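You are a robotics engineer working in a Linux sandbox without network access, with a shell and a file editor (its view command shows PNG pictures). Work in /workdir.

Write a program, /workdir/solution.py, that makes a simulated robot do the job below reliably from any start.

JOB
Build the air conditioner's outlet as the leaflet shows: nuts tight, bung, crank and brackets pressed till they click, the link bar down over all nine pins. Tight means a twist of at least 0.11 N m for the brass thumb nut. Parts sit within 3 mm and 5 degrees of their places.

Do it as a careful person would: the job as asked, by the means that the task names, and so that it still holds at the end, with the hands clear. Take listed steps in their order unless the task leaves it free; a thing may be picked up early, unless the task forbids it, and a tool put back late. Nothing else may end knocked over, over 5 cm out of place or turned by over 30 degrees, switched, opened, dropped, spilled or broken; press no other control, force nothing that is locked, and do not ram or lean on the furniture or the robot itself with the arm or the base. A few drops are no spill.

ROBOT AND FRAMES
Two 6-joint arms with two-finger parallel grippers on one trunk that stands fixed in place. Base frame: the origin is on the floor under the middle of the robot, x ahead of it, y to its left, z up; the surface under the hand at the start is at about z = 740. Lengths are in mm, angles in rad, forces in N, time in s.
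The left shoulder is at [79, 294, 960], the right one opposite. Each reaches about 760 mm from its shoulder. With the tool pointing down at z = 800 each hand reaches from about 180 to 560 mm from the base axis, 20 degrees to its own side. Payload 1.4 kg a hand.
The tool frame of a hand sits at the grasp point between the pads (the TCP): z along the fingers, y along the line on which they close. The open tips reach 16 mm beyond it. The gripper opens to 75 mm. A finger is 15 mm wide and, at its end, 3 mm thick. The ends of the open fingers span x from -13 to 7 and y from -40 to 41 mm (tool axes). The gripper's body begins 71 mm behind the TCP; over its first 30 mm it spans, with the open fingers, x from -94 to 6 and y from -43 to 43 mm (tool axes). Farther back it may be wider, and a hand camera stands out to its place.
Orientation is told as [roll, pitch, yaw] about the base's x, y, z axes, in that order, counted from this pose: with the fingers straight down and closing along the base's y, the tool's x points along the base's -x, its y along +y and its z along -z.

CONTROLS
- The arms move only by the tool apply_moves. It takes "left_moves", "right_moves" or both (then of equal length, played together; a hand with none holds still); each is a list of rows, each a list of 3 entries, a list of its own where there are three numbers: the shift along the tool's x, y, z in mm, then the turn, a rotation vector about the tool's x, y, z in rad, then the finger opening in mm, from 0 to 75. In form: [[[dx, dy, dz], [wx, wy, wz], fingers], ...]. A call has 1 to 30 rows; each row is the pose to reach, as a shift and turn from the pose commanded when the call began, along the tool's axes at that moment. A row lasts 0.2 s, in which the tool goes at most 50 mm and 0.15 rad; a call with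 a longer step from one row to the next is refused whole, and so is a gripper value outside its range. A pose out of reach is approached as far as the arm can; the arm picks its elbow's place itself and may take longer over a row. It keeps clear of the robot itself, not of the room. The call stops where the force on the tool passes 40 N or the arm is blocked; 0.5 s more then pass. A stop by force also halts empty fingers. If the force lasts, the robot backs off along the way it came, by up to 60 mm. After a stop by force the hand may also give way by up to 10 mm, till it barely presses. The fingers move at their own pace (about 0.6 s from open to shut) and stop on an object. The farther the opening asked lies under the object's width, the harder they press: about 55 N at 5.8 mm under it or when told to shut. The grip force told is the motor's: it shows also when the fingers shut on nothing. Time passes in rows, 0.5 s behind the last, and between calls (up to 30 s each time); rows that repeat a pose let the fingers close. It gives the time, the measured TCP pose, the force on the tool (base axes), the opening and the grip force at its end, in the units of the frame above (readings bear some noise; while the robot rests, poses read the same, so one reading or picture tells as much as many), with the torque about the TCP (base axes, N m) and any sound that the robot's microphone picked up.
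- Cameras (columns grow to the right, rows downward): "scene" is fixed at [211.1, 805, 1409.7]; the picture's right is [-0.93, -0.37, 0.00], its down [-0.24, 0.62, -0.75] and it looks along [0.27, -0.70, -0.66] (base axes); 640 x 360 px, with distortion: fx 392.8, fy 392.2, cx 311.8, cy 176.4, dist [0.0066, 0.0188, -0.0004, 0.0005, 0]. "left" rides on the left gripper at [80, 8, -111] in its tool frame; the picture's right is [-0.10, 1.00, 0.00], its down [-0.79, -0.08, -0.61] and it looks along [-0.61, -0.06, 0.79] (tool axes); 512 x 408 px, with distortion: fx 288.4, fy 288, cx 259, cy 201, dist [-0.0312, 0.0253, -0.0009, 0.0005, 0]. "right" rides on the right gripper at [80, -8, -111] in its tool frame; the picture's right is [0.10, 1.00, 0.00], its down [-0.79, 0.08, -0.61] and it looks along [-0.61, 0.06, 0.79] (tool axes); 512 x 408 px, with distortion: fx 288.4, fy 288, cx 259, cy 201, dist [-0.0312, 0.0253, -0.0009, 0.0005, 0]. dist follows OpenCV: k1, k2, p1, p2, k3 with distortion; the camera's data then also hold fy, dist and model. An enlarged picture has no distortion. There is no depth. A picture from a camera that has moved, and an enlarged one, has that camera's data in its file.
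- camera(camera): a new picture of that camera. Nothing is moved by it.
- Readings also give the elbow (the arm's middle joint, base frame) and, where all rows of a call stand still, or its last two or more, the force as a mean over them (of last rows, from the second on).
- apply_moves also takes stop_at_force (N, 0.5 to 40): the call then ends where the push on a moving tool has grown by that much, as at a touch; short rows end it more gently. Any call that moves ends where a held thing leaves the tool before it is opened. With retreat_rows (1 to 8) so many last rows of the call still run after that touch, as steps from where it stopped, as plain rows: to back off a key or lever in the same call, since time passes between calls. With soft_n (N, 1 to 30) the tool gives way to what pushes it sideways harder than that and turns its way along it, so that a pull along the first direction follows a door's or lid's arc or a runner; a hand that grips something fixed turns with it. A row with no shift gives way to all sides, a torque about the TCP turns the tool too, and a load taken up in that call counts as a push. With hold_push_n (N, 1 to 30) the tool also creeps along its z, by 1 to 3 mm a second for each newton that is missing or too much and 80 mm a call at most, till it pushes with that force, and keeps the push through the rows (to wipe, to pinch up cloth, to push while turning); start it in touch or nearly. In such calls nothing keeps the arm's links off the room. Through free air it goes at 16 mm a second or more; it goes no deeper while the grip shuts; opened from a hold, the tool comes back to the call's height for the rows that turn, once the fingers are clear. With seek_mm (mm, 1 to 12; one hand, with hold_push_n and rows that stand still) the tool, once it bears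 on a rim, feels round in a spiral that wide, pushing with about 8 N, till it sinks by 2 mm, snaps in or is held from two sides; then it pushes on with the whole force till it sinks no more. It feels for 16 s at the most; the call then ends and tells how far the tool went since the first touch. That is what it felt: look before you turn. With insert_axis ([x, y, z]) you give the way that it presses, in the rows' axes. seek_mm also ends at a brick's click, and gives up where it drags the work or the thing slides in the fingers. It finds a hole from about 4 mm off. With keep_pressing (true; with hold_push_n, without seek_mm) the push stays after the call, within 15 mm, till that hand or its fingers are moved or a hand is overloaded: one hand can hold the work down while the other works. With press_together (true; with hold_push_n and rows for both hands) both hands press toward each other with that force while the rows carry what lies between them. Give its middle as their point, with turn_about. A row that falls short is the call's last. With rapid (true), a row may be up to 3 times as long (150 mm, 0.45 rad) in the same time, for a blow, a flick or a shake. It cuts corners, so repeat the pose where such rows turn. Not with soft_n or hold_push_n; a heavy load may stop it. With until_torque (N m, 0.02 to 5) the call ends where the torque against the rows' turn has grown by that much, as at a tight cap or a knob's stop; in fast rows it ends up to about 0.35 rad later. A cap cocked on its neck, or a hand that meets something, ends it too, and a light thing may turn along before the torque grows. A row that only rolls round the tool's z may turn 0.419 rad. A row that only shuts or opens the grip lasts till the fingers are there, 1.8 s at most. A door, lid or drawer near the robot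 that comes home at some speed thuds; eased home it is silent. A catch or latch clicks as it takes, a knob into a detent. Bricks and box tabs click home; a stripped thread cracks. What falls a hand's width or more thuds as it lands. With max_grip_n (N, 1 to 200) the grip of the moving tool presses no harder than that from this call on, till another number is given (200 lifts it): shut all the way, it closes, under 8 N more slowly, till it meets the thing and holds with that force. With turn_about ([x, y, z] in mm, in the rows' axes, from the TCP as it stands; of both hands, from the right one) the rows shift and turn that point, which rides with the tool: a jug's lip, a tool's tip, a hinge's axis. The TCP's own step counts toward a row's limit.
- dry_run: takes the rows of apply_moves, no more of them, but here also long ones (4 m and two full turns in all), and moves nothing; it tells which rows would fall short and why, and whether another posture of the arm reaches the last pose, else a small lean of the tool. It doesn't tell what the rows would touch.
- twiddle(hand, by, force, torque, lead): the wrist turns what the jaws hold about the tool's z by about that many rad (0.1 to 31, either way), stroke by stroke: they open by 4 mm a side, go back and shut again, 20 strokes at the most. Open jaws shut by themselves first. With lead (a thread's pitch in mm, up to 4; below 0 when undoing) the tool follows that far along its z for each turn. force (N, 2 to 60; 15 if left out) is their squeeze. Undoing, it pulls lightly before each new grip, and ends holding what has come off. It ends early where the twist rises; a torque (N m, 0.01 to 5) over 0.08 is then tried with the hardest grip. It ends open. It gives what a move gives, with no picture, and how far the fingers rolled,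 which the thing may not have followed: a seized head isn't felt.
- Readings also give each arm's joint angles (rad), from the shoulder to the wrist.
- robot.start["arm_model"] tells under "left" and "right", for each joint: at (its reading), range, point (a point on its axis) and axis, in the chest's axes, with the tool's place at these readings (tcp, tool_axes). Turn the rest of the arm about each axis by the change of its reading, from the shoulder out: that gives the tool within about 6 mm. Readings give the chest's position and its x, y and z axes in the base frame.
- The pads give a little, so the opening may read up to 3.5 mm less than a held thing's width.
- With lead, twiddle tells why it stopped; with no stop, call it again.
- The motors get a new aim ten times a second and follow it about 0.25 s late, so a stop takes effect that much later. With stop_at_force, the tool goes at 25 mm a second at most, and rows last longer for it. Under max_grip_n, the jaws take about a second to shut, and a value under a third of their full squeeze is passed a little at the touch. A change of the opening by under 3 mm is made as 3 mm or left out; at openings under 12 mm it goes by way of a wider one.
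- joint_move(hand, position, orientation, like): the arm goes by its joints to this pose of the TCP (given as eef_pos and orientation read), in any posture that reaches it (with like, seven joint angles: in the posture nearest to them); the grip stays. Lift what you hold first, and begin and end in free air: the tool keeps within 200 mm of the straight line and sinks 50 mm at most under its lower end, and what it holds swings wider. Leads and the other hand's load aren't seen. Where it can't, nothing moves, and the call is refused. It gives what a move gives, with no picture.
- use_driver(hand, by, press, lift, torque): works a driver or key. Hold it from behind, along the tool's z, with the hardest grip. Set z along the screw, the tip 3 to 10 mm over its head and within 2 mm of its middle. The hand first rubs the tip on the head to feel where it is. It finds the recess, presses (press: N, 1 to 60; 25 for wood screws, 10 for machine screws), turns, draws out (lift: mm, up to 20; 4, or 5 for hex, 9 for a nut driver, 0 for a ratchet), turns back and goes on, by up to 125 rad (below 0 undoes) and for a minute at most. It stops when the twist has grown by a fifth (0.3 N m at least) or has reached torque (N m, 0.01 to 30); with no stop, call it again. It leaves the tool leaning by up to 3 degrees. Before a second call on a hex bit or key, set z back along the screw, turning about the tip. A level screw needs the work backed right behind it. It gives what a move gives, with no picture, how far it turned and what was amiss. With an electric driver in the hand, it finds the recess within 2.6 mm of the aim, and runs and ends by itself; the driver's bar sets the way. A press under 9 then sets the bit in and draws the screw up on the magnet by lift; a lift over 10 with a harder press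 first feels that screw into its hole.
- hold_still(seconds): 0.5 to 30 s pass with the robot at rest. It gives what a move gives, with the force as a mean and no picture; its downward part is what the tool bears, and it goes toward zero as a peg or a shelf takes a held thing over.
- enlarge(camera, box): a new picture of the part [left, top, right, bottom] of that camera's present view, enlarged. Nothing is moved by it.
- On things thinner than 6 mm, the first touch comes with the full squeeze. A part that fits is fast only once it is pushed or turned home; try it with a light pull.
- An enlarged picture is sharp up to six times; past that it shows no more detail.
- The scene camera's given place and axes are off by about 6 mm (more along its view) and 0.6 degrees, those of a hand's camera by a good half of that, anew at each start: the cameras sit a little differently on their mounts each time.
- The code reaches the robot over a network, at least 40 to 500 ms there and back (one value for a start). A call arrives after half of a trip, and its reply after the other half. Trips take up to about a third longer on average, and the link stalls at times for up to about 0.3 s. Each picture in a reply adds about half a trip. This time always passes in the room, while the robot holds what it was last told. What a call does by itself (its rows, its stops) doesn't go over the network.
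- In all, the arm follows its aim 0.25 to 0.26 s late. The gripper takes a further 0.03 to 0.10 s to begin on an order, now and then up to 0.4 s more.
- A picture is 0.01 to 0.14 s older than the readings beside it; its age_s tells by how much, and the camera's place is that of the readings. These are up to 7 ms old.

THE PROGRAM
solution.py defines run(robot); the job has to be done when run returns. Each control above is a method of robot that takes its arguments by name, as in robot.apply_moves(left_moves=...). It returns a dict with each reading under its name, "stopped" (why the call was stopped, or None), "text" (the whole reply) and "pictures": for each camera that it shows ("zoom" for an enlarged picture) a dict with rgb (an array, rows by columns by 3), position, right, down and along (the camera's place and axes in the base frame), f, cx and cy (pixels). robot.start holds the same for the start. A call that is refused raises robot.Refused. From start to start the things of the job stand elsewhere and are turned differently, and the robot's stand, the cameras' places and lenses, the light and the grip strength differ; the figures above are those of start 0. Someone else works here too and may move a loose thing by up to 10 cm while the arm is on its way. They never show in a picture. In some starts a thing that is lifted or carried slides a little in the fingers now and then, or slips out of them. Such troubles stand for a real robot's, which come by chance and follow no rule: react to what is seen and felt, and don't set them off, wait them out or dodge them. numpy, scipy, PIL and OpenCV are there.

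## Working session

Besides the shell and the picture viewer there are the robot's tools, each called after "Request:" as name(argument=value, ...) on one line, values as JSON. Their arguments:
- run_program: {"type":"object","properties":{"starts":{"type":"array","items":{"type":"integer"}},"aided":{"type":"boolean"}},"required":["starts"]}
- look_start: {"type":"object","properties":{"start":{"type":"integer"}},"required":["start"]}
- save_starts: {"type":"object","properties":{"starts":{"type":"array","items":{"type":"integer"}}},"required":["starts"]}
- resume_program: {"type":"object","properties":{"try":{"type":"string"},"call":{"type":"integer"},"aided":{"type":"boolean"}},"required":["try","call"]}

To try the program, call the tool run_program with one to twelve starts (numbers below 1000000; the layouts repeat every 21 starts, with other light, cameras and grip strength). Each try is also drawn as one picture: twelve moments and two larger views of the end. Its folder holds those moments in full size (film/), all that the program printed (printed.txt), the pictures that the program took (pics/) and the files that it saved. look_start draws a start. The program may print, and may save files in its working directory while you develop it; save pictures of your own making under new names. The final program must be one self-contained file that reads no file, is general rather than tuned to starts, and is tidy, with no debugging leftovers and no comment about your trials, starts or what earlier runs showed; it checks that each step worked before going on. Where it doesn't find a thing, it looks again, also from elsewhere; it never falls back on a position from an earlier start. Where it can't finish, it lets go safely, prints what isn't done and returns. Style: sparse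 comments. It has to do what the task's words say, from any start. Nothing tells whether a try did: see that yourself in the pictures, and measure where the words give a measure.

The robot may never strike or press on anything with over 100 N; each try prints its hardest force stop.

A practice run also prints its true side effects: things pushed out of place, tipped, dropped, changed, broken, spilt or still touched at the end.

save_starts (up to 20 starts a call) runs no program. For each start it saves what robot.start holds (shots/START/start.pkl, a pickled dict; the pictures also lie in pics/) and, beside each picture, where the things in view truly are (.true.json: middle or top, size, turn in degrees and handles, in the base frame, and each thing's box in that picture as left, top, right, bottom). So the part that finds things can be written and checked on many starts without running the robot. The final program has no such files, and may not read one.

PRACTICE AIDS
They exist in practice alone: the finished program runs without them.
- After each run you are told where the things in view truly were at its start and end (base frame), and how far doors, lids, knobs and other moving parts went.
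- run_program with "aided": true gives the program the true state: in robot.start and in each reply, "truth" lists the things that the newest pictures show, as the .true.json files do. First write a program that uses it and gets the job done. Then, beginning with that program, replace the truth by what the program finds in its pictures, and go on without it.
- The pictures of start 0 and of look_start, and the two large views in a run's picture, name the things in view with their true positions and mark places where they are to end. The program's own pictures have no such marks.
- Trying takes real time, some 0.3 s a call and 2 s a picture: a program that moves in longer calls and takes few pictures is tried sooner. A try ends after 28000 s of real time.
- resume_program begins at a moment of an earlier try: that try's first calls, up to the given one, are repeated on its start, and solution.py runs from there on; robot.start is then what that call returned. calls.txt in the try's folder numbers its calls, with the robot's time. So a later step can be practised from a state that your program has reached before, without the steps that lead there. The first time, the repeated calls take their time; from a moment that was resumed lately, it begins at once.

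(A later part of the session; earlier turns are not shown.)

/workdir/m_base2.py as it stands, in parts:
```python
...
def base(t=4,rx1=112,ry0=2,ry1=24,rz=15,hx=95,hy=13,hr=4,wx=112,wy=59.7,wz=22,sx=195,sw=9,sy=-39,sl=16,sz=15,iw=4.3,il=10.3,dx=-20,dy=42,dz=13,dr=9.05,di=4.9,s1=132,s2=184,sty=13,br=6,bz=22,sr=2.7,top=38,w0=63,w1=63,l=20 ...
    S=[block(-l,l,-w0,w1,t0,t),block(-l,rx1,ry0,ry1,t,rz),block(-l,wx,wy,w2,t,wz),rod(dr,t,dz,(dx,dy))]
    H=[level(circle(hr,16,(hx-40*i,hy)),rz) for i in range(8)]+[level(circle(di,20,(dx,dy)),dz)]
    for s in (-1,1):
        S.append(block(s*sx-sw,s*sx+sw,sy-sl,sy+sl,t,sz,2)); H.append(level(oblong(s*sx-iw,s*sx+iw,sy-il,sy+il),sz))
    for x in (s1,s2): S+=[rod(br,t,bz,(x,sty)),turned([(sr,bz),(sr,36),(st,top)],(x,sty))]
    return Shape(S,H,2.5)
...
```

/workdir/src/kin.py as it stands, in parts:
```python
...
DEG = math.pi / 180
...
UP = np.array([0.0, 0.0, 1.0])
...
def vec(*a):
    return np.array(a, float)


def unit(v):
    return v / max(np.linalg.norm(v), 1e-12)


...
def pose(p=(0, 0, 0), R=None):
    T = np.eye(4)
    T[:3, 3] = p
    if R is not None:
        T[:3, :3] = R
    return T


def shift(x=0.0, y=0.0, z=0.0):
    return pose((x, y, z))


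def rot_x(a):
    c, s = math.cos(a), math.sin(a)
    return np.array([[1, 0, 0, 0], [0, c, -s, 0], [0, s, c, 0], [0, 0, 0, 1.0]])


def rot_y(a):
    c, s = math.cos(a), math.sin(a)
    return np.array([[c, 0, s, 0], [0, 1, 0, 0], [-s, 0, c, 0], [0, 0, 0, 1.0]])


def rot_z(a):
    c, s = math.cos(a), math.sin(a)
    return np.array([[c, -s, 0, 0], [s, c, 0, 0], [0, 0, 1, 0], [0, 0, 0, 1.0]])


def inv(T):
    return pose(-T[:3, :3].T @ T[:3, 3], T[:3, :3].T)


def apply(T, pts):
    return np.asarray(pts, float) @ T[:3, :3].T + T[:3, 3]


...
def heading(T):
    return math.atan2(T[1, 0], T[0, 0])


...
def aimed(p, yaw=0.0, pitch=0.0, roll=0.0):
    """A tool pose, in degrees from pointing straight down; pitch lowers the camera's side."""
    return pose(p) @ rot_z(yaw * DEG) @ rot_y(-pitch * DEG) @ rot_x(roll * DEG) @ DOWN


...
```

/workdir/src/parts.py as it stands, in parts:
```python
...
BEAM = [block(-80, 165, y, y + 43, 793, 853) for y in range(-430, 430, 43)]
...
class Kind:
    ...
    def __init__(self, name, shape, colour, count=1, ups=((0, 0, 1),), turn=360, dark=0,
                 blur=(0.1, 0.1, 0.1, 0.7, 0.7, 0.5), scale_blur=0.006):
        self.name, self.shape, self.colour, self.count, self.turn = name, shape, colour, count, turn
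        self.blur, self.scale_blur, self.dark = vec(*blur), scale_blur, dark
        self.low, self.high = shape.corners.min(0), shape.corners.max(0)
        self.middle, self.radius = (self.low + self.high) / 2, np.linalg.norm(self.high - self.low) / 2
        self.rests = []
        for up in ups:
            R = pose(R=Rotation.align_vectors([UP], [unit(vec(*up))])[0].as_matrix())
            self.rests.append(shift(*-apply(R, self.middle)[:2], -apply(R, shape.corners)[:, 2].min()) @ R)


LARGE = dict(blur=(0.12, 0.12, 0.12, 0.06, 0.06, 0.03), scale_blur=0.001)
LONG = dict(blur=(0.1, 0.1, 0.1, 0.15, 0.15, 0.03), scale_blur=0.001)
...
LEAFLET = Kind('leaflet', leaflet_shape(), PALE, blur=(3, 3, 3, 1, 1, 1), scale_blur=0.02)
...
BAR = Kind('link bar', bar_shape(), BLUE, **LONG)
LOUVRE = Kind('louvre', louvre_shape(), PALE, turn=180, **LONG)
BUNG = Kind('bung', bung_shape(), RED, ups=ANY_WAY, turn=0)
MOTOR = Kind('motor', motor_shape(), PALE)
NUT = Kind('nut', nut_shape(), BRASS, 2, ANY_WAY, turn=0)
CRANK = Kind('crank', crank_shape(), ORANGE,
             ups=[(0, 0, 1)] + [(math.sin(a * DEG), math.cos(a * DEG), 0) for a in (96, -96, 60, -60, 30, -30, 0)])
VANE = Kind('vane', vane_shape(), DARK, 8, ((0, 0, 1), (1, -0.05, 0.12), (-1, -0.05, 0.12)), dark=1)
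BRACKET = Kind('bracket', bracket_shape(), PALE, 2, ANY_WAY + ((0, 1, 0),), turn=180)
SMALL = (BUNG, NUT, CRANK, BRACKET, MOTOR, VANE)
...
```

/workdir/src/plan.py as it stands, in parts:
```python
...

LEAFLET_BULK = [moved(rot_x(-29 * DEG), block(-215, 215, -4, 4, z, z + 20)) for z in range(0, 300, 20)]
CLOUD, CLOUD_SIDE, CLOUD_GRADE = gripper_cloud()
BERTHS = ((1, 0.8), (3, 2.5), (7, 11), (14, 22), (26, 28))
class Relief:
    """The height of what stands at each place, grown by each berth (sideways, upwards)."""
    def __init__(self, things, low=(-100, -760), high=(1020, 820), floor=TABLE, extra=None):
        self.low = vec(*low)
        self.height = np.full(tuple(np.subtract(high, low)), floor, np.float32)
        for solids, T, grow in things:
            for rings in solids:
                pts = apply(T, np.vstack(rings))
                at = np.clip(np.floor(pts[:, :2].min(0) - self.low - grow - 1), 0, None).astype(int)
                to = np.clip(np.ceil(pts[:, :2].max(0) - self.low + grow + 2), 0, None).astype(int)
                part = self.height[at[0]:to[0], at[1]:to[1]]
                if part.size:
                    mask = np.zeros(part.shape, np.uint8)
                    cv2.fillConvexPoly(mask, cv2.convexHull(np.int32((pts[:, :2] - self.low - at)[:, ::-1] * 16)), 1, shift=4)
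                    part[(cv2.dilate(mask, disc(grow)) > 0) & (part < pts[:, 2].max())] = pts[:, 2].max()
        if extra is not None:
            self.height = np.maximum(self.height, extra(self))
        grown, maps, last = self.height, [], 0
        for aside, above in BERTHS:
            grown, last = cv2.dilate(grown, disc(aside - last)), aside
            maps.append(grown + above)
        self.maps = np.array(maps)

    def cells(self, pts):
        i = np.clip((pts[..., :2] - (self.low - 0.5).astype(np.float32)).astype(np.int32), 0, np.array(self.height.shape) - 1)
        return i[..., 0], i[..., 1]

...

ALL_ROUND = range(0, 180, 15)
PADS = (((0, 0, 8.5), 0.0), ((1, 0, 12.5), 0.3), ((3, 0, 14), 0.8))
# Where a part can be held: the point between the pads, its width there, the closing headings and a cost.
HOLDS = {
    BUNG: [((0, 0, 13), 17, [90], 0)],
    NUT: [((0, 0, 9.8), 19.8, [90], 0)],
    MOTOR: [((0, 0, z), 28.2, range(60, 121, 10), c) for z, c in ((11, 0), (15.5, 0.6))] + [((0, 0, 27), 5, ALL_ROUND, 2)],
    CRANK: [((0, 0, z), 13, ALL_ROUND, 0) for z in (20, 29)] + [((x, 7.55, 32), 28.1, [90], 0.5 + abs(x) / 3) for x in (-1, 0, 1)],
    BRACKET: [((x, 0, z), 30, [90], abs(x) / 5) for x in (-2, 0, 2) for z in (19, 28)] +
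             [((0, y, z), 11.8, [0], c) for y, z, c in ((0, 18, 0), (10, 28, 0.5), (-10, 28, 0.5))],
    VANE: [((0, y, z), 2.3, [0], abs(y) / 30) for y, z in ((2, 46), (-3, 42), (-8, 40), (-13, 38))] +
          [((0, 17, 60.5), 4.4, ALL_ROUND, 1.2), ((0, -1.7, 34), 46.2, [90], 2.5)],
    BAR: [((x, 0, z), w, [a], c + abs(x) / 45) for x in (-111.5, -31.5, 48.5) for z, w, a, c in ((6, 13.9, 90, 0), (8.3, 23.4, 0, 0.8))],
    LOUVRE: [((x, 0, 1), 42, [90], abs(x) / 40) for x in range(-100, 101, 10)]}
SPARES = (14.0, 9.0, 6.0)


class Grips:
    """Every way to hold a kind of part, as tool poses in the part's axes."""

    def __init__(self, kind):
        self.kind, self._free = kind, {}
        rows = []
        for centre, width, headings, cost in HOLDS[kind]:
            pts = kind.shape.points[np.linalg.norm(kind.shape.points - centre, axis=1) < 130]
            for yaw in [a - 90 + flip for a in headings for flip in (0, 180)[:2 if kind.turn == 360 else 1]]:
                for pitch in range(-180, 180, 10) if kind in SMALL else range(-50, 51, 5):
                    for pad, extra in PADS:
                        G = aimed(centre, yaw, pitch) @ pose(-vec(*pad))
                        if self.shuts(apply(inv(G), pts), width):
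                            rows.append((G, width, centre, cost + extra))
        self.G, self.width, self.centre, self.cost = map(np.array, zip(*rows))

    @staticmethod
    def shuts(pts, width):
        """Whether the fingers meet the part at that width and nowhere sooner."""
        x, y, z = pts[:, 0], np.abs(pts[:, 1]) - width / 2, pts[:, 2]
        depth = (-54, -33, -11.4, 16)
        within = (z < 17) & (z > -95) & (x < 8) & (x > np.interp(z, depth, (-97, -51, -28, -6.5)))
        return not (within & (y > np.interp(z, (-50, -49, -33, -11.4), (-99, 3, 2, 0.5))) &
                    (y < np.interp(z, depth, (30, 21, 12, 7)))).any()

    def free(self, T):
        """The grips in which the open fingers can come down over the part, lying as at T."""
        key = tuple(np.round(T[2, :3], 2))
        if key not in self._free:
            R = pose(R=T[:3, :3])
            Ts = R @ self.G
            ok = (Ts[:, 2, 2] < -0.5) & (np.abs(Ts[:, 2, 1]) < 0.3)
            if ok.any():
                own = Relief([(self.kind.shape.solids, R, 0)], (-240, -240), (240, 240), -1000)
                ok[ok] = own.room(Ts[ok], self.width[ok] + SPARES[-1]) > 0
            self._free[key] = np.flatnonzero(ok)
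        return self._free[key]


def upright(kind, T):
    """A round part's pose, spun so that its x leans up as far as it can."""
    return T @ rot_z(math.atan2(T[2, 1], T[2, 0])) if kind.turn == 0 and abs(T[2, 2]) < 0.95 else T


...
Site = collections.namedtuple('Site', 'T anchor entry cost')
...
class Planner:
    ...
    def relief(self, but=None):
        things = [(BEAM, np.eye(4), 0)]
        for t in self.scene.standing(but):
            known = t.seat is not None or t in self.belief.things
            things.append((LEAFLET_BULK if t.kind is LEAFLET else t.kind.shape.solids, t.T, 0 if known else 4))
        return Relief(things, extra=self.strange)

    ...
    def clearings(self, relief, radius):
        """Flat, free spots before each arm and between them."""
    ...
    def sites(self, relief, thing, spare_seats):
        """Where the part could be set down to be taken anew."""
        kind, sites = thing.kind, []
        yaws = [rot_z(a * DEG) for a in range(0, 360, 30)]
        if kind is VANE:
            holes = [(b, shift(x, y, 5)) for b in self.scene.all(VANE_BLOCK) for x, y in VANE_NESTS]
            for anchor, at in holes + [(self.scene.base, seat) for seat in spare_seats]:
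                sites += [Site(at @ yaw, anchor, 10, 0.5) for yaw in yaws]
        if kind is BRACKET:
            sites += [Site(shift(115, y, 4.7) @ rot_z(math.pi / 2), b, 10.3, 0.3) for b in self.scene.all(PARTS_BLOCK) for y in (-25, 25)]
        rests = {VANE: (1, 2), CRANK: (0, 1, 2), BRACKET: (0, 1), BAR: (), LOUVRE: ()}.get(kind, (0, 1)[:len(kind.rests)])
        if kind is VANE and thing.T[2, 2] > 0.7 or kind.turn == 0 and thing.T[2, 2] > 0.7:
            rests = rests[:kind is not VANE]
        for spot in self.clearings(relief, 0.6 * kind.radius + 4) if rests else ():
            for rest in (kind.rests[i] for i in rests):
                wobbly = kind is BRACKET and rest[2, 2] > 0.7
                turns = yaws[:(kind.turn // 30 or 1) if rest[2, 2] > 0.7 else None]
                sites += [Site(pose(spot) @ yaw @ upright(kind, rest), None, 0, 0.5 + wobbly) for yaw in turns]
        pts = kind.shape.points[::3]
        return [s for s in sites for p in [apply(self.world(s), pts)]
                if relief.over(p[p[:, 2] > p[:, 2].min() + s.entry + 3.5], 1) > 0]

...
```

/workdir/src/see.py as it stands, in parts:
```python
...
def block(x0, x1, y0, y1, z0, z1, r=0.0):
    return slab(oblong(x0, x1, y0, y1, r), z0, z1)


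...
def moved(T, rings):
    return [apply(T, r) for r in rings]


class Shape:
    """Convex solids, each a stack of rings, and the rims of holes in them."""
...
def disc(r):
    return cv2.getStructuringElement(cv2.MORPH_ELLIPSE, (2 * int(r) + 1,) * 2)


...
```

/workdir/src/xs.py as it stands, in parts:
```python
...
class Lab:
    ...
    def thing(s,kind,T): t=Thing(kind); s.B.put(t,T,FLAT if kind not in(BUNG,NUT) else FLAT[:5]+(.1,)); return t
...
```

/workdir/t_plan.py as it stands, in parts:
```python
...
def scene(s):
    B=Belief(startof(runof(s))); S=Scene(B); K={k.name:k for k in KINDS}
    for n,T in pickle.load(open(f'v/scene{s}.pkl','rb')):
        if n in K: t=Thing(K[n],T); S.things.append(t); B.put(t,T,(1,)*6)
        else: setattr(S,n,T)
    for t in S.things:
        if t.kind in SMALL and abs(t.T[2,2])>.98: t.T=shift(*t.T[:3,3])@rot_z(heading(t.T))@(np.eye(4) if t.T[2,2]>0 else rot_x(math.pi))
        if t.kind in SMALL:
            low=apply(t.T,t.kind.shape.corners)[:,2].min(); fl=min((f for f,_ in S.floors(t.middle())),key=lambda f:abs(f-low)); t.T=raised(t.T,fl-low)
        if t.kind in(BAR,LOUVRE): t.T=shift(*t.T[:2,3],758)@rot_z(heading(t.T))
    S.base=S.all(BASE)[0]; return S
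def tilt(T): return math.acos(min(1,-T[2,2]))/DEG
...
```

```bash
cd /workdir && python - <<'E'
s=open('src/plan.py').read()
s=s.replace("LEAFLET_BULK = [moved(rot_x(-29 * DEG), block(-215, 215, -4, 4, z, z + 20)) for z in range(0, 300, 20)]\n","")
a=s.index("        for solids, T, grow in things:"); b=s.index("        if extra is not None:")
s=s[:a]+'''        for shape, T, grow in things:
            for rings, (normals, offsets) in zip(shape.solids, shape.hulls):
                normals = normals @ T[:3, :3].T
                self.add(apply(T, np.vstack(rings)), normals, offsets + normals @ T[:3, 3], grow)
'''+s[b:]
s=s.replace("    def cells(self, pts):",'''    def add(self, corners, normals, offsets, grow):
        at = np.clip(np.floor(corners[:, :2].min(0) - self.low - grow - 1), 0, None).astype(int)
        to = np.clip(np.ceil(corners[:, :2].max(0) - self.low + grow + 2), 0, None).astype(int)
        part = self.height[at[0]:to[0], at[1]:to[1]]
        if part.size:
            mask = np.zeros(part.shape, np.uint8)
            cv2.fillConvexPoly(mask, cv2.convexHull(np.int32((corners[:, :2] - self.low - at)[:, ::-1] * 16)), 1, shift=4)
            top, roofs = np.full(part.shape, -1e4, np.float32), normals[:, 2] > 0.3
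            planes = (offsets[roofs] - (np.argwhere(mask) + self.low + at) @ normals[roofs, :2].T) / normals[roofs, 2]
            top[mask > 0] = planes.min(1, initial=corners[:, 2].max())
            np.maximum(part, cv2.dilate(top, disc(grow)), part)

    def cells(self, pts):''')
a=s.index("ALL_ROUND = "); b=s.index("    def free(self, T):")
s=s[:a]+'''ALL_ROUND = range(0, 180, 15)
STANDING, LYING = np.eye(4), rot_y(math.pi / 2)
PADS = (((0, 0, 8.5), 0.0), ((1, 0, 12.5), 0.3), ((3, 0, 14), 0.8))
# Where a part can be held: the point between the pads, about how wide it is there,
# the headings of the closing line in the given axes, and a cost.
HOLDS = {
    BUNG: [((0, 0, 13), 17, STANDING, [90], 0)],
    NUT: [((0, 0, 9.8), 19.8, STANDING, [90], 0)],
    MOTOR: [((0, 0, z), 28.2, STANDING, range(60, 121, 10), c) for z, c in ((11, 0), (15.5, 0.6))] +
           [((0, 0, 27.5), 5, STANDING, ALL_ROUND, 2)],
    CRANK: [((0, 0, z), 13, STANDING, ALL_ROUND, 0) for z in (20, 29)] + [((0, 0, 17.5), 35, LYING, [0], 2)] +
           [((x, 7.55, 32), 28.1, STANDING, [90], 0.5 + abs(x) / 3) for x in (-1, 0, 1)],
    BRACKET: [((x, 0, z), 30, STANDING, [90], abs(x) / 5) for x in (-2, 0, 2) for z in (19, 28)] +
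             [((0, y, z), 11.8, STANDING, [0], c) for y, z, c in ((0, 18, 0), (10, 28, 0.5), (-10, 28, 0.5))] +
             [((x, y * s, z), w, LYING, [90 + a * s for a in angles], 2) for x in (-1.5, 1.5) for s in (1, -1)
              for y, z, w, angles in ((0, 22.6, 38.5, (30, 40)), (2.6, 18.2, 41.5, (53, 63)), (7, 17.5, 35, (90,)))],
    VANE: [((0, y, z), 2.3, STANDING, [0], abs(y) / 30) for y, z in ((2, 46), (-3, 42), (-8, 40), (-13, 38))] +
          [((0, 17, 61), 4.4, STANDING, ALL_ROUND, 1.2), ((0, -1.7, 34), 46.2, STANDING, [90], 2.5)],
    BAR: [((x, 0, z), w, STANDING, [a], c + abs(x) / 45) for x in (-111.5, -31.5, 48.5)
          for z, w, a, c in ((6, 13.9, 90, 0), (9, 23.4, 0, 0.6), (10, 23.4, 0, 1))],
    LOUVRE: [((x, 0, 1), 42, STANDING, [90], abs(x) / 40) for x in range(-100, 101, 5)]}
SPARES = (14.0, 9.0, 6.0)


class Grips:
    """Every way to hold a kind of part, as tool poses in the part's axes."""

    def __init__(self, kind):
        self.kind, self._free = kind, {}
        rows = []
        for centre, nominal, axes, headings, cost in HOLDS[kind]:
            pts = kind.shape.points[np.linalg.norm(kind.shape.points - centre, axis=1) < 130]
            for yaw in [a - 90 + flip for a in headings for flip in (0, 180)[:2 if kind.turn == 360 else 1]]:
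                for pitch in range(-180, 180, 10) if kind in SMALL else range(-50, 51, 5):
                    for pad, extra in PADS:
                        G = pose(centre) @ axes @ aimed((0, 0, 0), yaw, pitch) @ pose(-vec(*pad))
                        low, high = self.shut(apply(inv(G), pts))
                        if abs(high - low - nominal) < 1.2:
                            G = G @ shift(y=(low + high) / 2)
                            rows.append((G, high - low, apply(G, pad), cost + extra))
        self.G, self.width, self.centre, self.cost = map(np.array, zip(*rows))

    @staticmethod
    def shut(pts):
        """Where the two pads meet these points, if they do so well inside their rims and nothing else is met."""
        x, y, z = pts.T
        depth = (-54, -33, -11.4, 16)
        rim = np.minimum(np.minimum(16 - z, 7 - x), (x - np.interp(z, depth, (-96, -49, -26, -5.5))) * 0.8)
        pad = (rim > 1.2) & (z > -11)
        if not pad.any():
            return 0, 0
        low, high = y[pad].min(), y[pad].max()
        out = np.maximum(low - y, y - high)
        met = (rim > -0.6) & (z > -95) & (out > np.interp(z, (-50, -49, -33, -11.4), (-99, 3, 2, 0.5)))
        return (0, 0) if (met & (out < np.interp(z, depth, (30, 21, 12, 7)))).any() else (low, high)

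'''+s[b:]
s=s.replace("ok = (Ts[:, 2, 2] < -0.5)","ok = (Ts[:, 2, 2] < -0.3)").replace("Relief([(self.kind.shape.solids, R, 0)]","Relief([(self.kind.shape, R, 0)]")
s=s.replace("things = [(BEAM, np.eye(4), 0)]","things = [(Shape(BEAM, step=500), np.eye(4), 0)]").replace("(LEAFLET_BULK if t.kind is LEAFLET else t.kind.shape.solids, t.T, 0 if known else 4)","(t.kind.shape, t.T, 8 if t.kind is LEAFLET else 0 if known else 4)")
a=s.index("        rests = {VANE: (1, 2)"); b=s.index("        pts = kind.shape.points[::3]")
s=s[:a]+'''        rests = [] if kind in (VANE, BAR, LOUVRE) else kind.rests[:{CRANK: 3, BRACKET: 2}.get(kind, 1)]
        level = pose(R=upright(kind, thing.T)[:3, :3])
        if kind in SMALL and level[2, 2] < 0.7 and all(np.linalg.norm(level[2, :3] - r[2, :3]) > 0.15 for r in rests):
            rests = rests + [kind.set_down(level)]
        for spot in self.clearings(relief, 0.6 * kind.radius + 4) if rests else ():
            for rest in rests:
                stands = rest[2, 2] > 0.7
                sites += [Site(pose(spot) @ yaw @ rest, None, 0, 0.5 + (stands and kind is BRACKET))
                          for yaw in yaws[:(kind.turn // 30 or 1) if stands else None]]
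'''+s[b:]
open('src/plan.py','w').write(s)
s=open('src/parts.py').read()
a=s.index("        self.rests = []"); b=s.index("LARGE = dict")
s=s[:a]+'''        self.rests = [self.set_down(pose(R=Rotation.align_vectors([UP], [unit(vec(*up))])[0].as_matrix())) for up in ups]

    def set_down(self, R):
        """The pose with that turn in which it rests over the origin."""
        return shift(*-apply(R, self.middle)[:2], -apply(R, self.shape.corners)[:, 2].min()) @ R


'''+s[b:]
open('src/parts.py','w').write(s)
s=open('t_plan.py').read()
s=s.replace("        if t.kind in SMALL:\n","        if t.kind in SMALL:\n            r=min(t.kind.rests,key=lambda r:np.linalg.norm(r[2,:3]-upright(t.kind,t.T)[2,:3])); t.T=upright(t.kind,t.T); d=t.T@inv(r); t.T=pose(d[:3,3])@rot_z(heading(d))@r\n")
open('t_plan.py','w').write(s)
E
python t_why.py 0,726,200 0,632,-116 3,704,59 15,718,-177 0,lou 15,lin 0,cra | cut -c1-220
```

```text
0,726,200
  vane left free 583 reach 25 best ease 0.52 room 12 | tilt 50 w4 r 48.0 cloud [  92.   13. -112.] at [604. 293. 814.] | tilt 50 w4 r 39.5 cloud [  86.  -26. -103.] at [574. 221. 813.]
  vane right free 583 reach 0 best ease -0.10 
0,632,-116
  bracket left free 1964 reach 79 best ease 0.41 room 0 | tilt 50 w39 r -6.7 cloud [  86.   26. -103.] at [517.   3. 759.] | tilt 50 w38 r -6.7 cloud [  86.    0. -103.] at [519.   1. 759.]
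  bracket right free 1964 reach 220 best ease 0.59 room 36 | tilt 30 w35 r 3.6 cloud [ 6.  3. 16.] at [626. -79. 744.] | tilt 30 w42 r 3.6 cloud [ 6.  3. 16.] at [607. -84. 744.]
3,704,59
  vane left free 583 reach 21 best ease 0.47 room 12 | tilt 50 w4 r 56.5 cloud [ 7.  3. 15.] at [701.  81. 797.] | tilt 50 w4 r 33.8 cloud [-14.  18. -38.] at [685. 109. 848.]
  vane right free 583 reach 4 best ease 0.15 room 0 | tilt 70 w4 r -5.1 cloud [  92.  -26. -112.] at [573.  -3. 761.] | tilt 70 w4 r -7.5 cloud [  98.  -26. -122.] at [589. -40. 758.]
15,718,-177
  bracket left free 1964 reach 0 best ease -0.10 
  bracket right free 1964 reach 102 best ease 0.51 room 0 | tilt 50 w42 r -7.1 cloud [  86.   26. -103.] at [ 592. -246.  759.] | tilt 50 w35 r -7.1 cloud [  86.   26. -103.] at [ 575. -181.  759.]
0,lou
  louvre left free 3444 reach 2103 best ease 0.59 room 2096 | tilt 0 w42 r 8.7 cloud [-3. -3. 16.] at [360. 152. 757.] | tilt 0 w42 r 8.7 cloud [ 6.  0. 16.] at [362. 150. 757.]
  louvre right free 3444 reach 1214 best ease 0.60 room 1213 | tilt 0 w42 r 8.6 cloud [ 6.  3. 16.] at [354.  61. 757.] | tilt 0 w42 r 8.6 cloud [ 6.  3. 16.] at [353.  56. 757.]
  louvre left free 3444 reach 1514 best ease 0.59 room 40 | tilt 10 w42 r 4.8 cloud [-26.   8. -11.] at [506. 109. 798.] | tilt 10 w42 r 4.8 cloud [-24.   7.  -8.] at [510.  31. 795.]
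  louvre right free 3444 reach 926 best ease 0.55 room 15 | tilt 10 w42 r 4.9 cloud [-24.  -7.  -8.] at [510.  26. 795.] | tilt 10 w42 r 4.5 cloud [-26.  -8. -11.] at [513. -12. 798.]
15,lin
  link bar left free 281 reach 211 best ease 0.59 room 183 | tilt 0 w14 r 13.8 cloud [-3. -3. 16.] at [379. 205. 762.] | tilt 0 w14 r 13.8 cloud [ 6.  0. 16.] at [378. 128. 762.]
  link bar right free 281 reach 63 best ease 0.59 room 61 | tilt 0 w14 r 13.7 cloud [ 6.  3. 16.] at [372.  49. 762.] | tilt 5 w14 r 13.5 cloud [ 6.  3. 16.] at [372.  49. 762.]
  link bar left free 281 reach 0 best ease -0.10 
  link bar right free 281 reach 0 best ease -0.10 
0,cra
  crank left free 92 reach 4 best ease 0.22 room 0 | tilt 60 w35 r -33.4 cloud [  92.  -26. -112.] at [ 352. -186.  733.] | tilt 70 w35 r -60.0 cloud [  92.  -26. -112.] at [ 353. -191.  706.]
  crank right free 92 reach 70 best ease 0.57 room 23 | tilt 0 w13 r 3.7 cloud [ 6.  3. 16.] at [ 413. -319.  744.] | tilt 0 w35 r 3.7 cloud [ 6.  3. 16.] at [ 402. -335.  744.]
  crank left free 608 reach 62 best ease 0.54 room 26 | tilt 50 w13 r 26.8 cloud [ 7.  3. 15.] at [ 536. -104.  791.] | tilt 50 w13 r 24.3 cloud [ 7.  3. 15.] at [ 536. -104.  788.]
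  crank right free 608 reach 209 best ease 0.59 room 143 | tilt 0 w28 r 31.1 cloud [-15.  -0.   3.] at [ 533. -131.  808.] | tilt 20 w28 r 30.7 cloud [ 6.  0. 16.] at [ 532. -114.  795.]
```

```bash
cd /workdir && cat > /tmp/t5.py <<'E'
import sys; sys.path.insert(0,'/workdir')
from t_why import *
g=GR[BAR]; k=g.width>20; print(sorted({(round(tilt(G)),round(c[2],1)) for G,c in zip(g.G[k],g.centre[k])}))
f=g.free(np.eye(4)); print(sorted({round(tilt(g.G[i])) for i in f if g.width[i]>20}))
S=scene(15); print(S.base.T, S.all(BAR)[0].T)
E
python /tmp/t5.py
```

```text
[]
[]
[[ -0.     1.    -0.   577.07]
 [ -1.    -0.     0.    96.52]
 [  0.     0.     1.   739.68]
 [  0.     0.     0.     1.  ]] [[ -0.05   1.     0.   383.69]
 [ -1.    -0.05   0.    99.27]
 [  0.     0.     1.   758.  ]
 [  0.     0.     0.     1.  ]]
```

```bash
cd /workdir && ls && wc -l src/*.py && cat src/kin.py && cat build.sh
```

```text
build.sh
cal.py
cal1.pkl
cal2.py
cal3.py
cal4.py
cover.py
dev.py
finger.pkl
m_base.py
m_base2.py
m_finger.py
m_finger2.py
m_more.py
m_more2.py
m_more3.py
m_parts.py
mont.py
obs.pkl
off.py
pics
runs
shots
solution.py
src
start0
t_belief.py
t_col.py
t_plan.py
t_prior.py
t_prior2.py
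t_prior3.py
t_scene.py
t_why.py
truth.py
v
  100 src/arm.py
  182 src/belief.py
  161 src/kin.py
  176 src/parts.py
  291 src/plan.py
  318 src/scene.py
  316 src/see.py
   29 src/x0.py
   24 src/x1.py
   18 src/x10.py
   17 src/x2.py
   37 src/x3.py
   17 src/x4.py
   24 src/x5.py
   15 src/x6.py
   24 src/x7.py
   22 src/x8.py
   41 src/x9.py
   46 src/xl.py
   73 src/xs.py
 1931 total
import collections
import copy
import math
import numpy as np
import cv2
from scipy.spatial.transform import Rotation

DEG = math.pi / 180
TABLE = 740.0
MM_DEG = np.array([1, 1, 1, DEG, DEG, DEG])
UP = np.array([0.0, 0.0, 1.0])
SIDE = {'left': 1.0, 'right': -1.0}


# ---------------------------------------------------------------- poses

def vec(*a):
    return np.array(a, float)


def unit(v):
    return v / max(np.linalg.norm(v), 1e-12)


def wrap(a, period=2 * math.pi):
    return (a + period / 2) % period - period / 2


def pose(p=(0, 0, 0), R=None):
    T = np.eye(4)
    T[:3, 3] = p
    if R is not None:
        T[:3, :3] = R
    return T


def shift(x=0.0, y=0.0, z=0.0):
    return pose((x, y, z))


def rot_x(a):
    c, s = math.cos(a), math.sin(a)
    return np.array([[1, 0, 0, 0], [0, c, -s, 0], [0, s, c, 0], [0, 0, 0, 1.0]])


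def rot_y(a):
    c, s = math.cos(a), math.sin(a)
    return np.array([[c, 0, s, 0], [0, 1, 0, 0], [-s, 0, c, 0], [0, 0, 0, 1.0]])


def rot_z(a):
    c, s = math.cos(a), math.sin(a)
    return np.array([[c, -s, 0, 0], [s, c, 0, 0], [0, 0, 1, 0], [0, 0, 0, 1.0]])


def inv(T):
    return pose(-T[:3, :3].T @ T[:3, 3], T[:3, :3].T)


def apply(T, pts):
    return np.asarray(pts, float) @ T[:3, :3].T + T[:3, 3]


def exp(x):
    return pose(x[:3], cv2.Rodrigues(np.array(x[3:6], float))[0])


def log(T):
    return np.concatenate([T[:3, 3], Rotation.from_matrix(T[:3, :3]).as_rotvec()])


def gap(A, B):
    d = log(inv(A) @ B)
    return np.linalg.norm(d[:3]), np.linalg.norm(d[3:])


def heading(T):
    return math.atan2(T[1, 0], T[0, 0])


def raised(T, dz):
    return shift(z=dz) @ T


DOWN = rot_y(math.pi)


def aimed(p, yaw=0.0, pitch=0.0, roll=0.0):
    """A tool pose, in degrees from pointing straight down; pitch lowers the camera's side."""
    return pose(p) @ rot_z(yaw * DEG) @ rot_y(-pitch * DEG) @ rot_x(roll * DEG) @ DOWN


# ---------------------------------------------------------------- kinematics

Q_LOW = vec(-2.58, -1.536, 0.24, -1.536, -1.536, -2.059)
Q_HIGH = vec(2.58, 2.059, 3.054, 1.536, 1.536, 2.059)
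UPPER, FORE, BEND = 264.0, math.hypot(245, 60), math.atan2(60, 245)


def root(hand):
    return vec(60, 300 * SIDE[hand], 960)


def shoulder_distance(hand, p):
    return np.linalg.norm((p - root(hand))[:2])


def nearest_hand(p):
    return 'left' if p[1] > 0 else 'right'


def frames(hand, q):
    a = pose(root(hand)) @ rot_z(q[0])
    b = a @ shift(x=20) @ rot_y(q[1])
    c = b @ shift(z=UPPER) @ rot_y(q[2])
    d = c @ shift(-60, 0, 245) @ rot_y(q[3])
    e = d @ shift(z=74) @ rot_x(q[4])
    f = e @ rot_z(q[5])
    return a, b, c, d, e, f, f @ shift(44, 0, 166.3)


def forward(hand, q):
    return frames(hand, q)[-1]


def joints(hand, T):
    """Joint angles that give the tool pose or poses T; where it is too far, the stretched arm."""
    w = T[..., :3, 3] - 166.3 * T[..., :3, 2] - 44 * T[..., :3, 0] - root(hand)
    q1 = np.arctan2(w[..., 1], w[..., 0])
    c, s = np.cos(q1)[..., None], np.sin(q1)[..., None]
    ahead, aside, up = c * T[..., 0, :3] + s * T[..., 1, :3], c * T[..., 1, :3] - s * T[..., 0, :3], T[..., 2, :3]
    pitch = np.arctan2(ahead[..., 2], up[..., 2]) % (2 * math.pi)
    r = np.hypot(w[..., 0], w[..., 1]) - 20 - 74 * np.sin(pitch)
    z = w[..., 2] - 74 * np.cos(pitch)
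    e = np.arccos(np.clip((r * r + z * z - UPPER ** 2 - FORE ** 2) / (2 * UPPER * FORE), -1, 1))
    q2 = np.arctan2(r, z) - np.arctan2(FORE * np.sin(e), UPPER + FORE * np.cos(e))
    return np.stack([q1, q2, e + BEND, pitch - q2 - e - BEND, -np.arcsin(np.clip(aside[..., 2], -1, 1)),
                     np.arctan2(aside[..., 0], aside[..., 1])], -1)


def slack(q):
    """How far (rad) a posture is from the nearest joint limit or the stretched arm."""
    room = np.minimum(q - Q_LOW, Q_HIGH - q)
    room[..., 2] = 0.5 * (room[..., 2] - 0.2)
    return room.min(-1)


def read_joints(hand, reply):
    a = reply[hand + '_joint angles']
    s = -SIDE[hand]
    return vec(s * a[0], a[1], a[3], a[4], s * (a[5] - math.pi / 2), s * a[6])


def read_pose(hand, reply):
    R = Rotation.from_euler('xyz', reply[hand + '_orientation']).as_matrix()
    return pose(reply[hand + '_eef_pos'], R) @ DOWN


def camera_pose(picture):
    axes = np.array([picture['right'], picture['down'], picture['along']]).T
    return pose(picture['position'], Rotation.from_matrix(axes).as_matrix())
#!/bin/bash
cd /workdir/src; cat $(for f in "$@"; do echo $f.py; done) > ../solution.py
```

```bash
cd /workdir && cat src/parts.py
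```

```text
# ---------------------------------------------------------------- what the things look like

ACROSS = rot_z(math.pi / 2) @ rot_x(math.pi / 2)
RAIL_Y, RAIL_TOP = 13.0, 15.0
VANE_X = [-185.0 + 40 * i for i in range(8)]
STUD_X = (132.0, 184.0)
MOTOR_X = 158.0
DRAIN = (-20.0, 42.0)
SOCKETS = ((-195.0, -39.0), (195.0, -39.0))
BAR_HOLES = [-171.5 + 40 * i for i in range(8)] + [171.5]
VANE_NESTS = [(x, y) for x in (-120, -40, 40, 120) for y in (-22, 22)]


def base_shape():
    solids = [block(-205, 205, -63, 63.3, 3.9, 4.2), block(-205, 111.9, 2, 24, 4.2, RAIL_TOP),
              block(-205, 111.7, 60.2, 63.35, 4.2, 22.4), rod(9.1, 4.2, 13.1, DRAIN)]
    holes = [level(circle(4.3, 16, (x, RAIL_Y)), RAIL_TOP) for x in VANE_X] + [level(circle(5.2, 20, DRAIN), 13.1)]
    for x, y in SOCKETS:
        solids.append(block(x - 9, x + 9, y - 15.9, y + 15.9, 4.2, 15, 2))
        holes.append(level(oblong(x - 4.3, x + 4.3, y - 10.3, y + 10.3), 15))
    for x in STUD_X:
        solids += [rod(5.9, 4.2, 22, (x, RAIL_Y)), turned([(2.55, 22), (2.55, 37), (2.0, 37.9)], (x, RAIL_Y))]
    return Shape(solids, holes, 2.5)


def vane_shape():
    blade = np.array([[21.4, 12.2], [21.4, 55.7], [1.9, 55.7], [-22.8, 43.7], [-24.85, 39.5], [-24.85, 19.2],
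                      [-19.9, 12.2]])
    return Shape([turned([(2.6, 0), (3.73, 1.3), (3.73, 10)]), rod(9, 10, 12), moved(ACROSS, slab(blade, -1.16, 1.16)),
                  rod(4.6, 51.7, 55.8, (0, 17)), turned([(2.18, 55.8), (2.18, 64.1), (0.5, 67)], (0, 17))], step=1.2)


def crank_shape():
    return Shape([rod(6.5, 0, 35), block(-4.7, 4.7, 0, 21.6, 29.2, 34.99, 4),
                  turned([(2.2, 35), (2.2, 43), (0.6, 46)], (0, 17))], step=1)


def bracket_shape():
    tenon = [level(oblong(-2.8, 2.8, -8.8, 8.8), 0), level(oblong(-4, 4, -10, 10), 1.6),
             level(oblong(-4, 4, -10, 10), 10.3)]
    return Shape([tenon, block(-5.9, 5.9, -15, 15, 10.3, 22.8), block(-5.9, 5.9, 5.4, 15, 22.8, 35),
                  block(-5.9, 5.9, -15, -5.4, 22.8, 35)], step=1)


def motor_shape():
    round_end, square_end = oblong(-33, 33, -6.9, 6.9, 6), oblong(-33, 33, -6.9, 6.9, 3)
    plate = np.vstack([round_end[:5], square_end[5:15], round_end[15:]])
    return Shape([rod(14.1, 0, 18.2), slab(plate, 18.2, 19.4), rod(4.4, 19.4, 20.5),
                  turned([(2.5, 20.5), (2.5, 30.4), (1.9, 31)])],
                 [level(circle(3.3, 16, (x, 0)), 19.4) for x in (-26, 26)], step=1)


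def bung_shape():
    return Shape([turned([(3.6, 0), (4.6, 1), (4.6, 6.9)]), turned([(8.5, 6.9), (8.5, 17), (7.5, 18)])], step=1)


def nut_shape():
    return Shape([rod(6.2, 0, 4.6), turned([(9.9, 4.6), (9.9, 13.2), (9.1, 14)])], [level(circle(2.8, 16), 14)], step=1)


def bar_shape():
    blocks = [block(x - 11.7, x + 11.7, -6.9, 6.9, 4.9, 10.6) for x in (-111.5, -31.5, 48.5)]
    return Shape([block(-180, 180, -7, 7, 0, 4.9, 3.5)] + blocks,
                 [level(circle(2.93, 16, (x, 0)), 4.9) for x in BAR_HOLES])


def louvre_shape():
    y = np.linspace(1, -1, 9)
    section = np.vstack([np.column_stack([21 * y, 1.1 + 7.5 * (1 - y * y)]), [[-21, 0], [21, 0]]])
    return Shape([moved(ACROSS, slab(section, -186, 186)), block(186, 203, -5, 5, 0, 6), block(-203, -186, -5, 5, 0, 6)])


def rack_shape():
    return Shape([block(-150, 150, -62, 62, 0, 7.5)] + [block(x - 2.5, x + 2.5, -60, 60, 7.5, 18) for x in (-120, 120)],
                 step=4)


def vane_block_shape():
    return Shape([block(-150, 150, -45, 45, 0, 15)], [level(circle(4.4, 16, p), 15) for p in VANE_NESTS], step=3)


def parts_block_shape():
    holes = [circle(5.5, 16, (-115, 25)), circle(14.6, 24, (46, 0))]
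    holes += [oblong(104.5, 125.5, y - 4.5, y + 4.5) for y in (-25, 25)]
    return Shape([block(-150, 150, -51.5, 51.5, 0, 15), rod(2.3, 15, 25, (-115, -25))],
                 [level(h, 15) for h in holes], step=3)


def finger_solids(opening):
    """Each finger as tip, middle and root, in the tool's axes."""
    solids = []
    for side in (1, -1):
        def ring(z, x0, x1, y0, y1):
            return level(oblong(x0, x1, *sorted(side * (opening / 2 + 0.14 + y) for y in (y0, y1))), z)
        knee, middle = ring(-11.4, -26.2, 6.8, 0, 7.5), ring(-33, -49.1, 7.3, 2.6, 16)
        solids += [[knee, ring(15, -6.3, 7, 0, 2.7), ring(16, -3.1, 5.6, 0, 2.4)], [middle, knee],
                   [ring(-54, -84, 7.5, 4, 25), middle]]
    return solids


def gripper_solids(opening):
    reach = max(opening / 2 + 28, 44)
    return finger_solids(opening) + [block(-96, 8, -reach, reach, -72, -52), block(-96, 8, -46, 46, -92, -72)]


def leaflet_shape():
    return Shape([moved(rot_x(-29 * DEG), block(-210, 210, 0, 1, 0, 297))], step=8)


BEAM = [block(-80, 165, y, y + 43, 793, 853) for y in range(-430, 430, 43)]
MAT, DARK, PALE, WOOD, BRASS, ORANGE, RED, BLUE = range(1, 9)


class Kind:
    """A sort of thing. ups are the directions in it that can point up when it is at rest, turn is the
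    angle after which it looks the same (0: round), and blur and scale_blur tell how far one
    picture's fit may be off (mm and degrees; share of the distance)."""

    def __init__(self, name, shape, colour, count=1, ups=((0, 0, 1),), turn=360, dark=0,
                 blur=(0.1, 0.1, 0.1, 0.7, 0.7, 0.5), scale_blur=0.006):
        self.name, self.shape, self.colour, self.count, self.turn = name, shape, colour, count, turn
        self.blur, self.scale_blur, self.dark = vec(*blur), scale_blur, dark
        self.low, self.high = shape.corners.min(0), shape.corners.max(0)
        self.middle, self.radius = (self.low + self.high) / 2, np.linalg.norm(self.high - self.low) / 2
        self.rests = [self.set_down(pose(R=Rotation.align_vectors([UP], [unit(vec(*up))])[0].as_matrix())) for up in ups]

    def set_down(self, R):
        """The pose with that turn in which it rests over the origin."""
        return shift(*-apply(R, self.middle)[:2], -apply(R, self.shape.corners)[:, 2].min()) @ R


LARGE = dict(blur=(0.12, 0.12, 0.12, 0.06, 0.06, 0.03), scale_blur=0.001)
LONG = dict(blur=(0.1, 0.1, 0.1, 0.15, 0.15, 0.03), scale_blur=0.001)
ROUGH = dict(blur=(0.5, 0.5, 0.5, 0.2, 0.2, 0.2))
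ANY_WAY = ((0, 0, 1), (1, 0, 0), (0, 0, -1))
BASE = Kind('base', base_shape(), PALE, **LARGE)
LEAFLET = Kind('leaflet', leaflet_shape(), PALE, blur=(3, 3, 3, 1, 1, 1), scale_blur=0.02)
RACK = Kind('rack', rack_shape(), WOOD, turn=180, **ROUGH)
VANE_BLOCK = Kind('vane block', vane_block_shape(), WOOD, turn=180, blur=(0.2, 0.2, 0.2, 0.1, 0.1, 0.1), scale_blur=0.003)
PARTS_BLOCK = Kind('parts block', parts_block_shape(), WOOD, **ROUGH)
BAR = Kind('link bar', bar_shape(), BLUE, **LONG)
LOUVRE = Kind('louvre', louvre_shape(), PALE, turn=180, **LONG)
BUNG = Kind('bung', bung_shape(), RED, ups=ANY_WAY, turn=0)
MOTOR = Kind('motor', motor_shape(), PALE)
NUT = Kind('nut', nut_shape(), BRASS, 2, ANY_WAY, turn=0)
CRANK = Kind('crank', crank_shape(), ORANGE,
             ups=[(0, 0, 1)] + [(math.sin(a * DEG), math.cos(a * DEG), 0) for a in (96, -96, 60, -60, 30, -30, 0)])
VANE = Kind('vane', vane_shape(), DARK, 8, ((0, 0, 1), (1, -0.05, 0.12), (-1, -0.05, 0.12)), dark=1)
BRACKET = Kind('bracket', bracket_shape(), PALE, 2, ANY_WAY + ((0, 1, 0),), turn=180)
SMALL = (BUNG, NUT, CRANK, BRACKET, MOTOR, VANE)
KINDS = SMALL + (BASE, LEAFLET, RACK, VANE_BLOCK, PARTS_BLOCK, BAR, LOUVRE)
BOARDS = {BASE: 4.2, RACK: 7.5, VANE_BLOCK: 15.0, PARTS_BLOCK: 15.0}
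HOLLOWS = {VANE_BLOCK: [(x, y, 6, 5.0) for x, y in VANE_NESTS],
           PARTS_BLOCK: [(-115, 25, 7, 8.0), (46, 0, 15, 4.0), (115, 25, 10, 4.7), (115, -25, 10, 4.7)]}


class Thing:
    def __init__(self, kind, T=None):
        self.kind, self.T, self.held, self.seat, self.worth = kind, T, False, None, 0.0

    def middle(self):
        return apply(self.T, self.kind.middle)


# The leaflet's steps: the part, its places on the base, and how far it goes in from the first touch.
STEPS = ((BUNG, [shift(*DRAIN, 6.2)], 6.9),
         (MOTOR, [shift(MOTOR_X, RAIL_Y, 3.9)], 15.8),
         (NUT, [shift(x, RAIL_Y, 23.3) for x in STUD_X], 14.6),
         (CRANK, [shift(MOTOR_X, RAIL_Y, 25.6)], 9.3),
         (VANE, [shift(x, RAIL_Y, 5) for x in VANE_X[3::-1]], 10.0),
         (VANE, [shift(x, RAIL_Y, 5) for x in VANE_X[:3:-1]], 10.0),
         (BAR, [shift(-13.5, RAIL_Y + 17, 60.8)], 11.2),
         (BRACKET, [shift(x, y, 4.7) for x, y in SOCKETS], 10.3),
         (LOUVRE, [shift(0, SOCKETS[0][1], 27.5)], 12.2))
```

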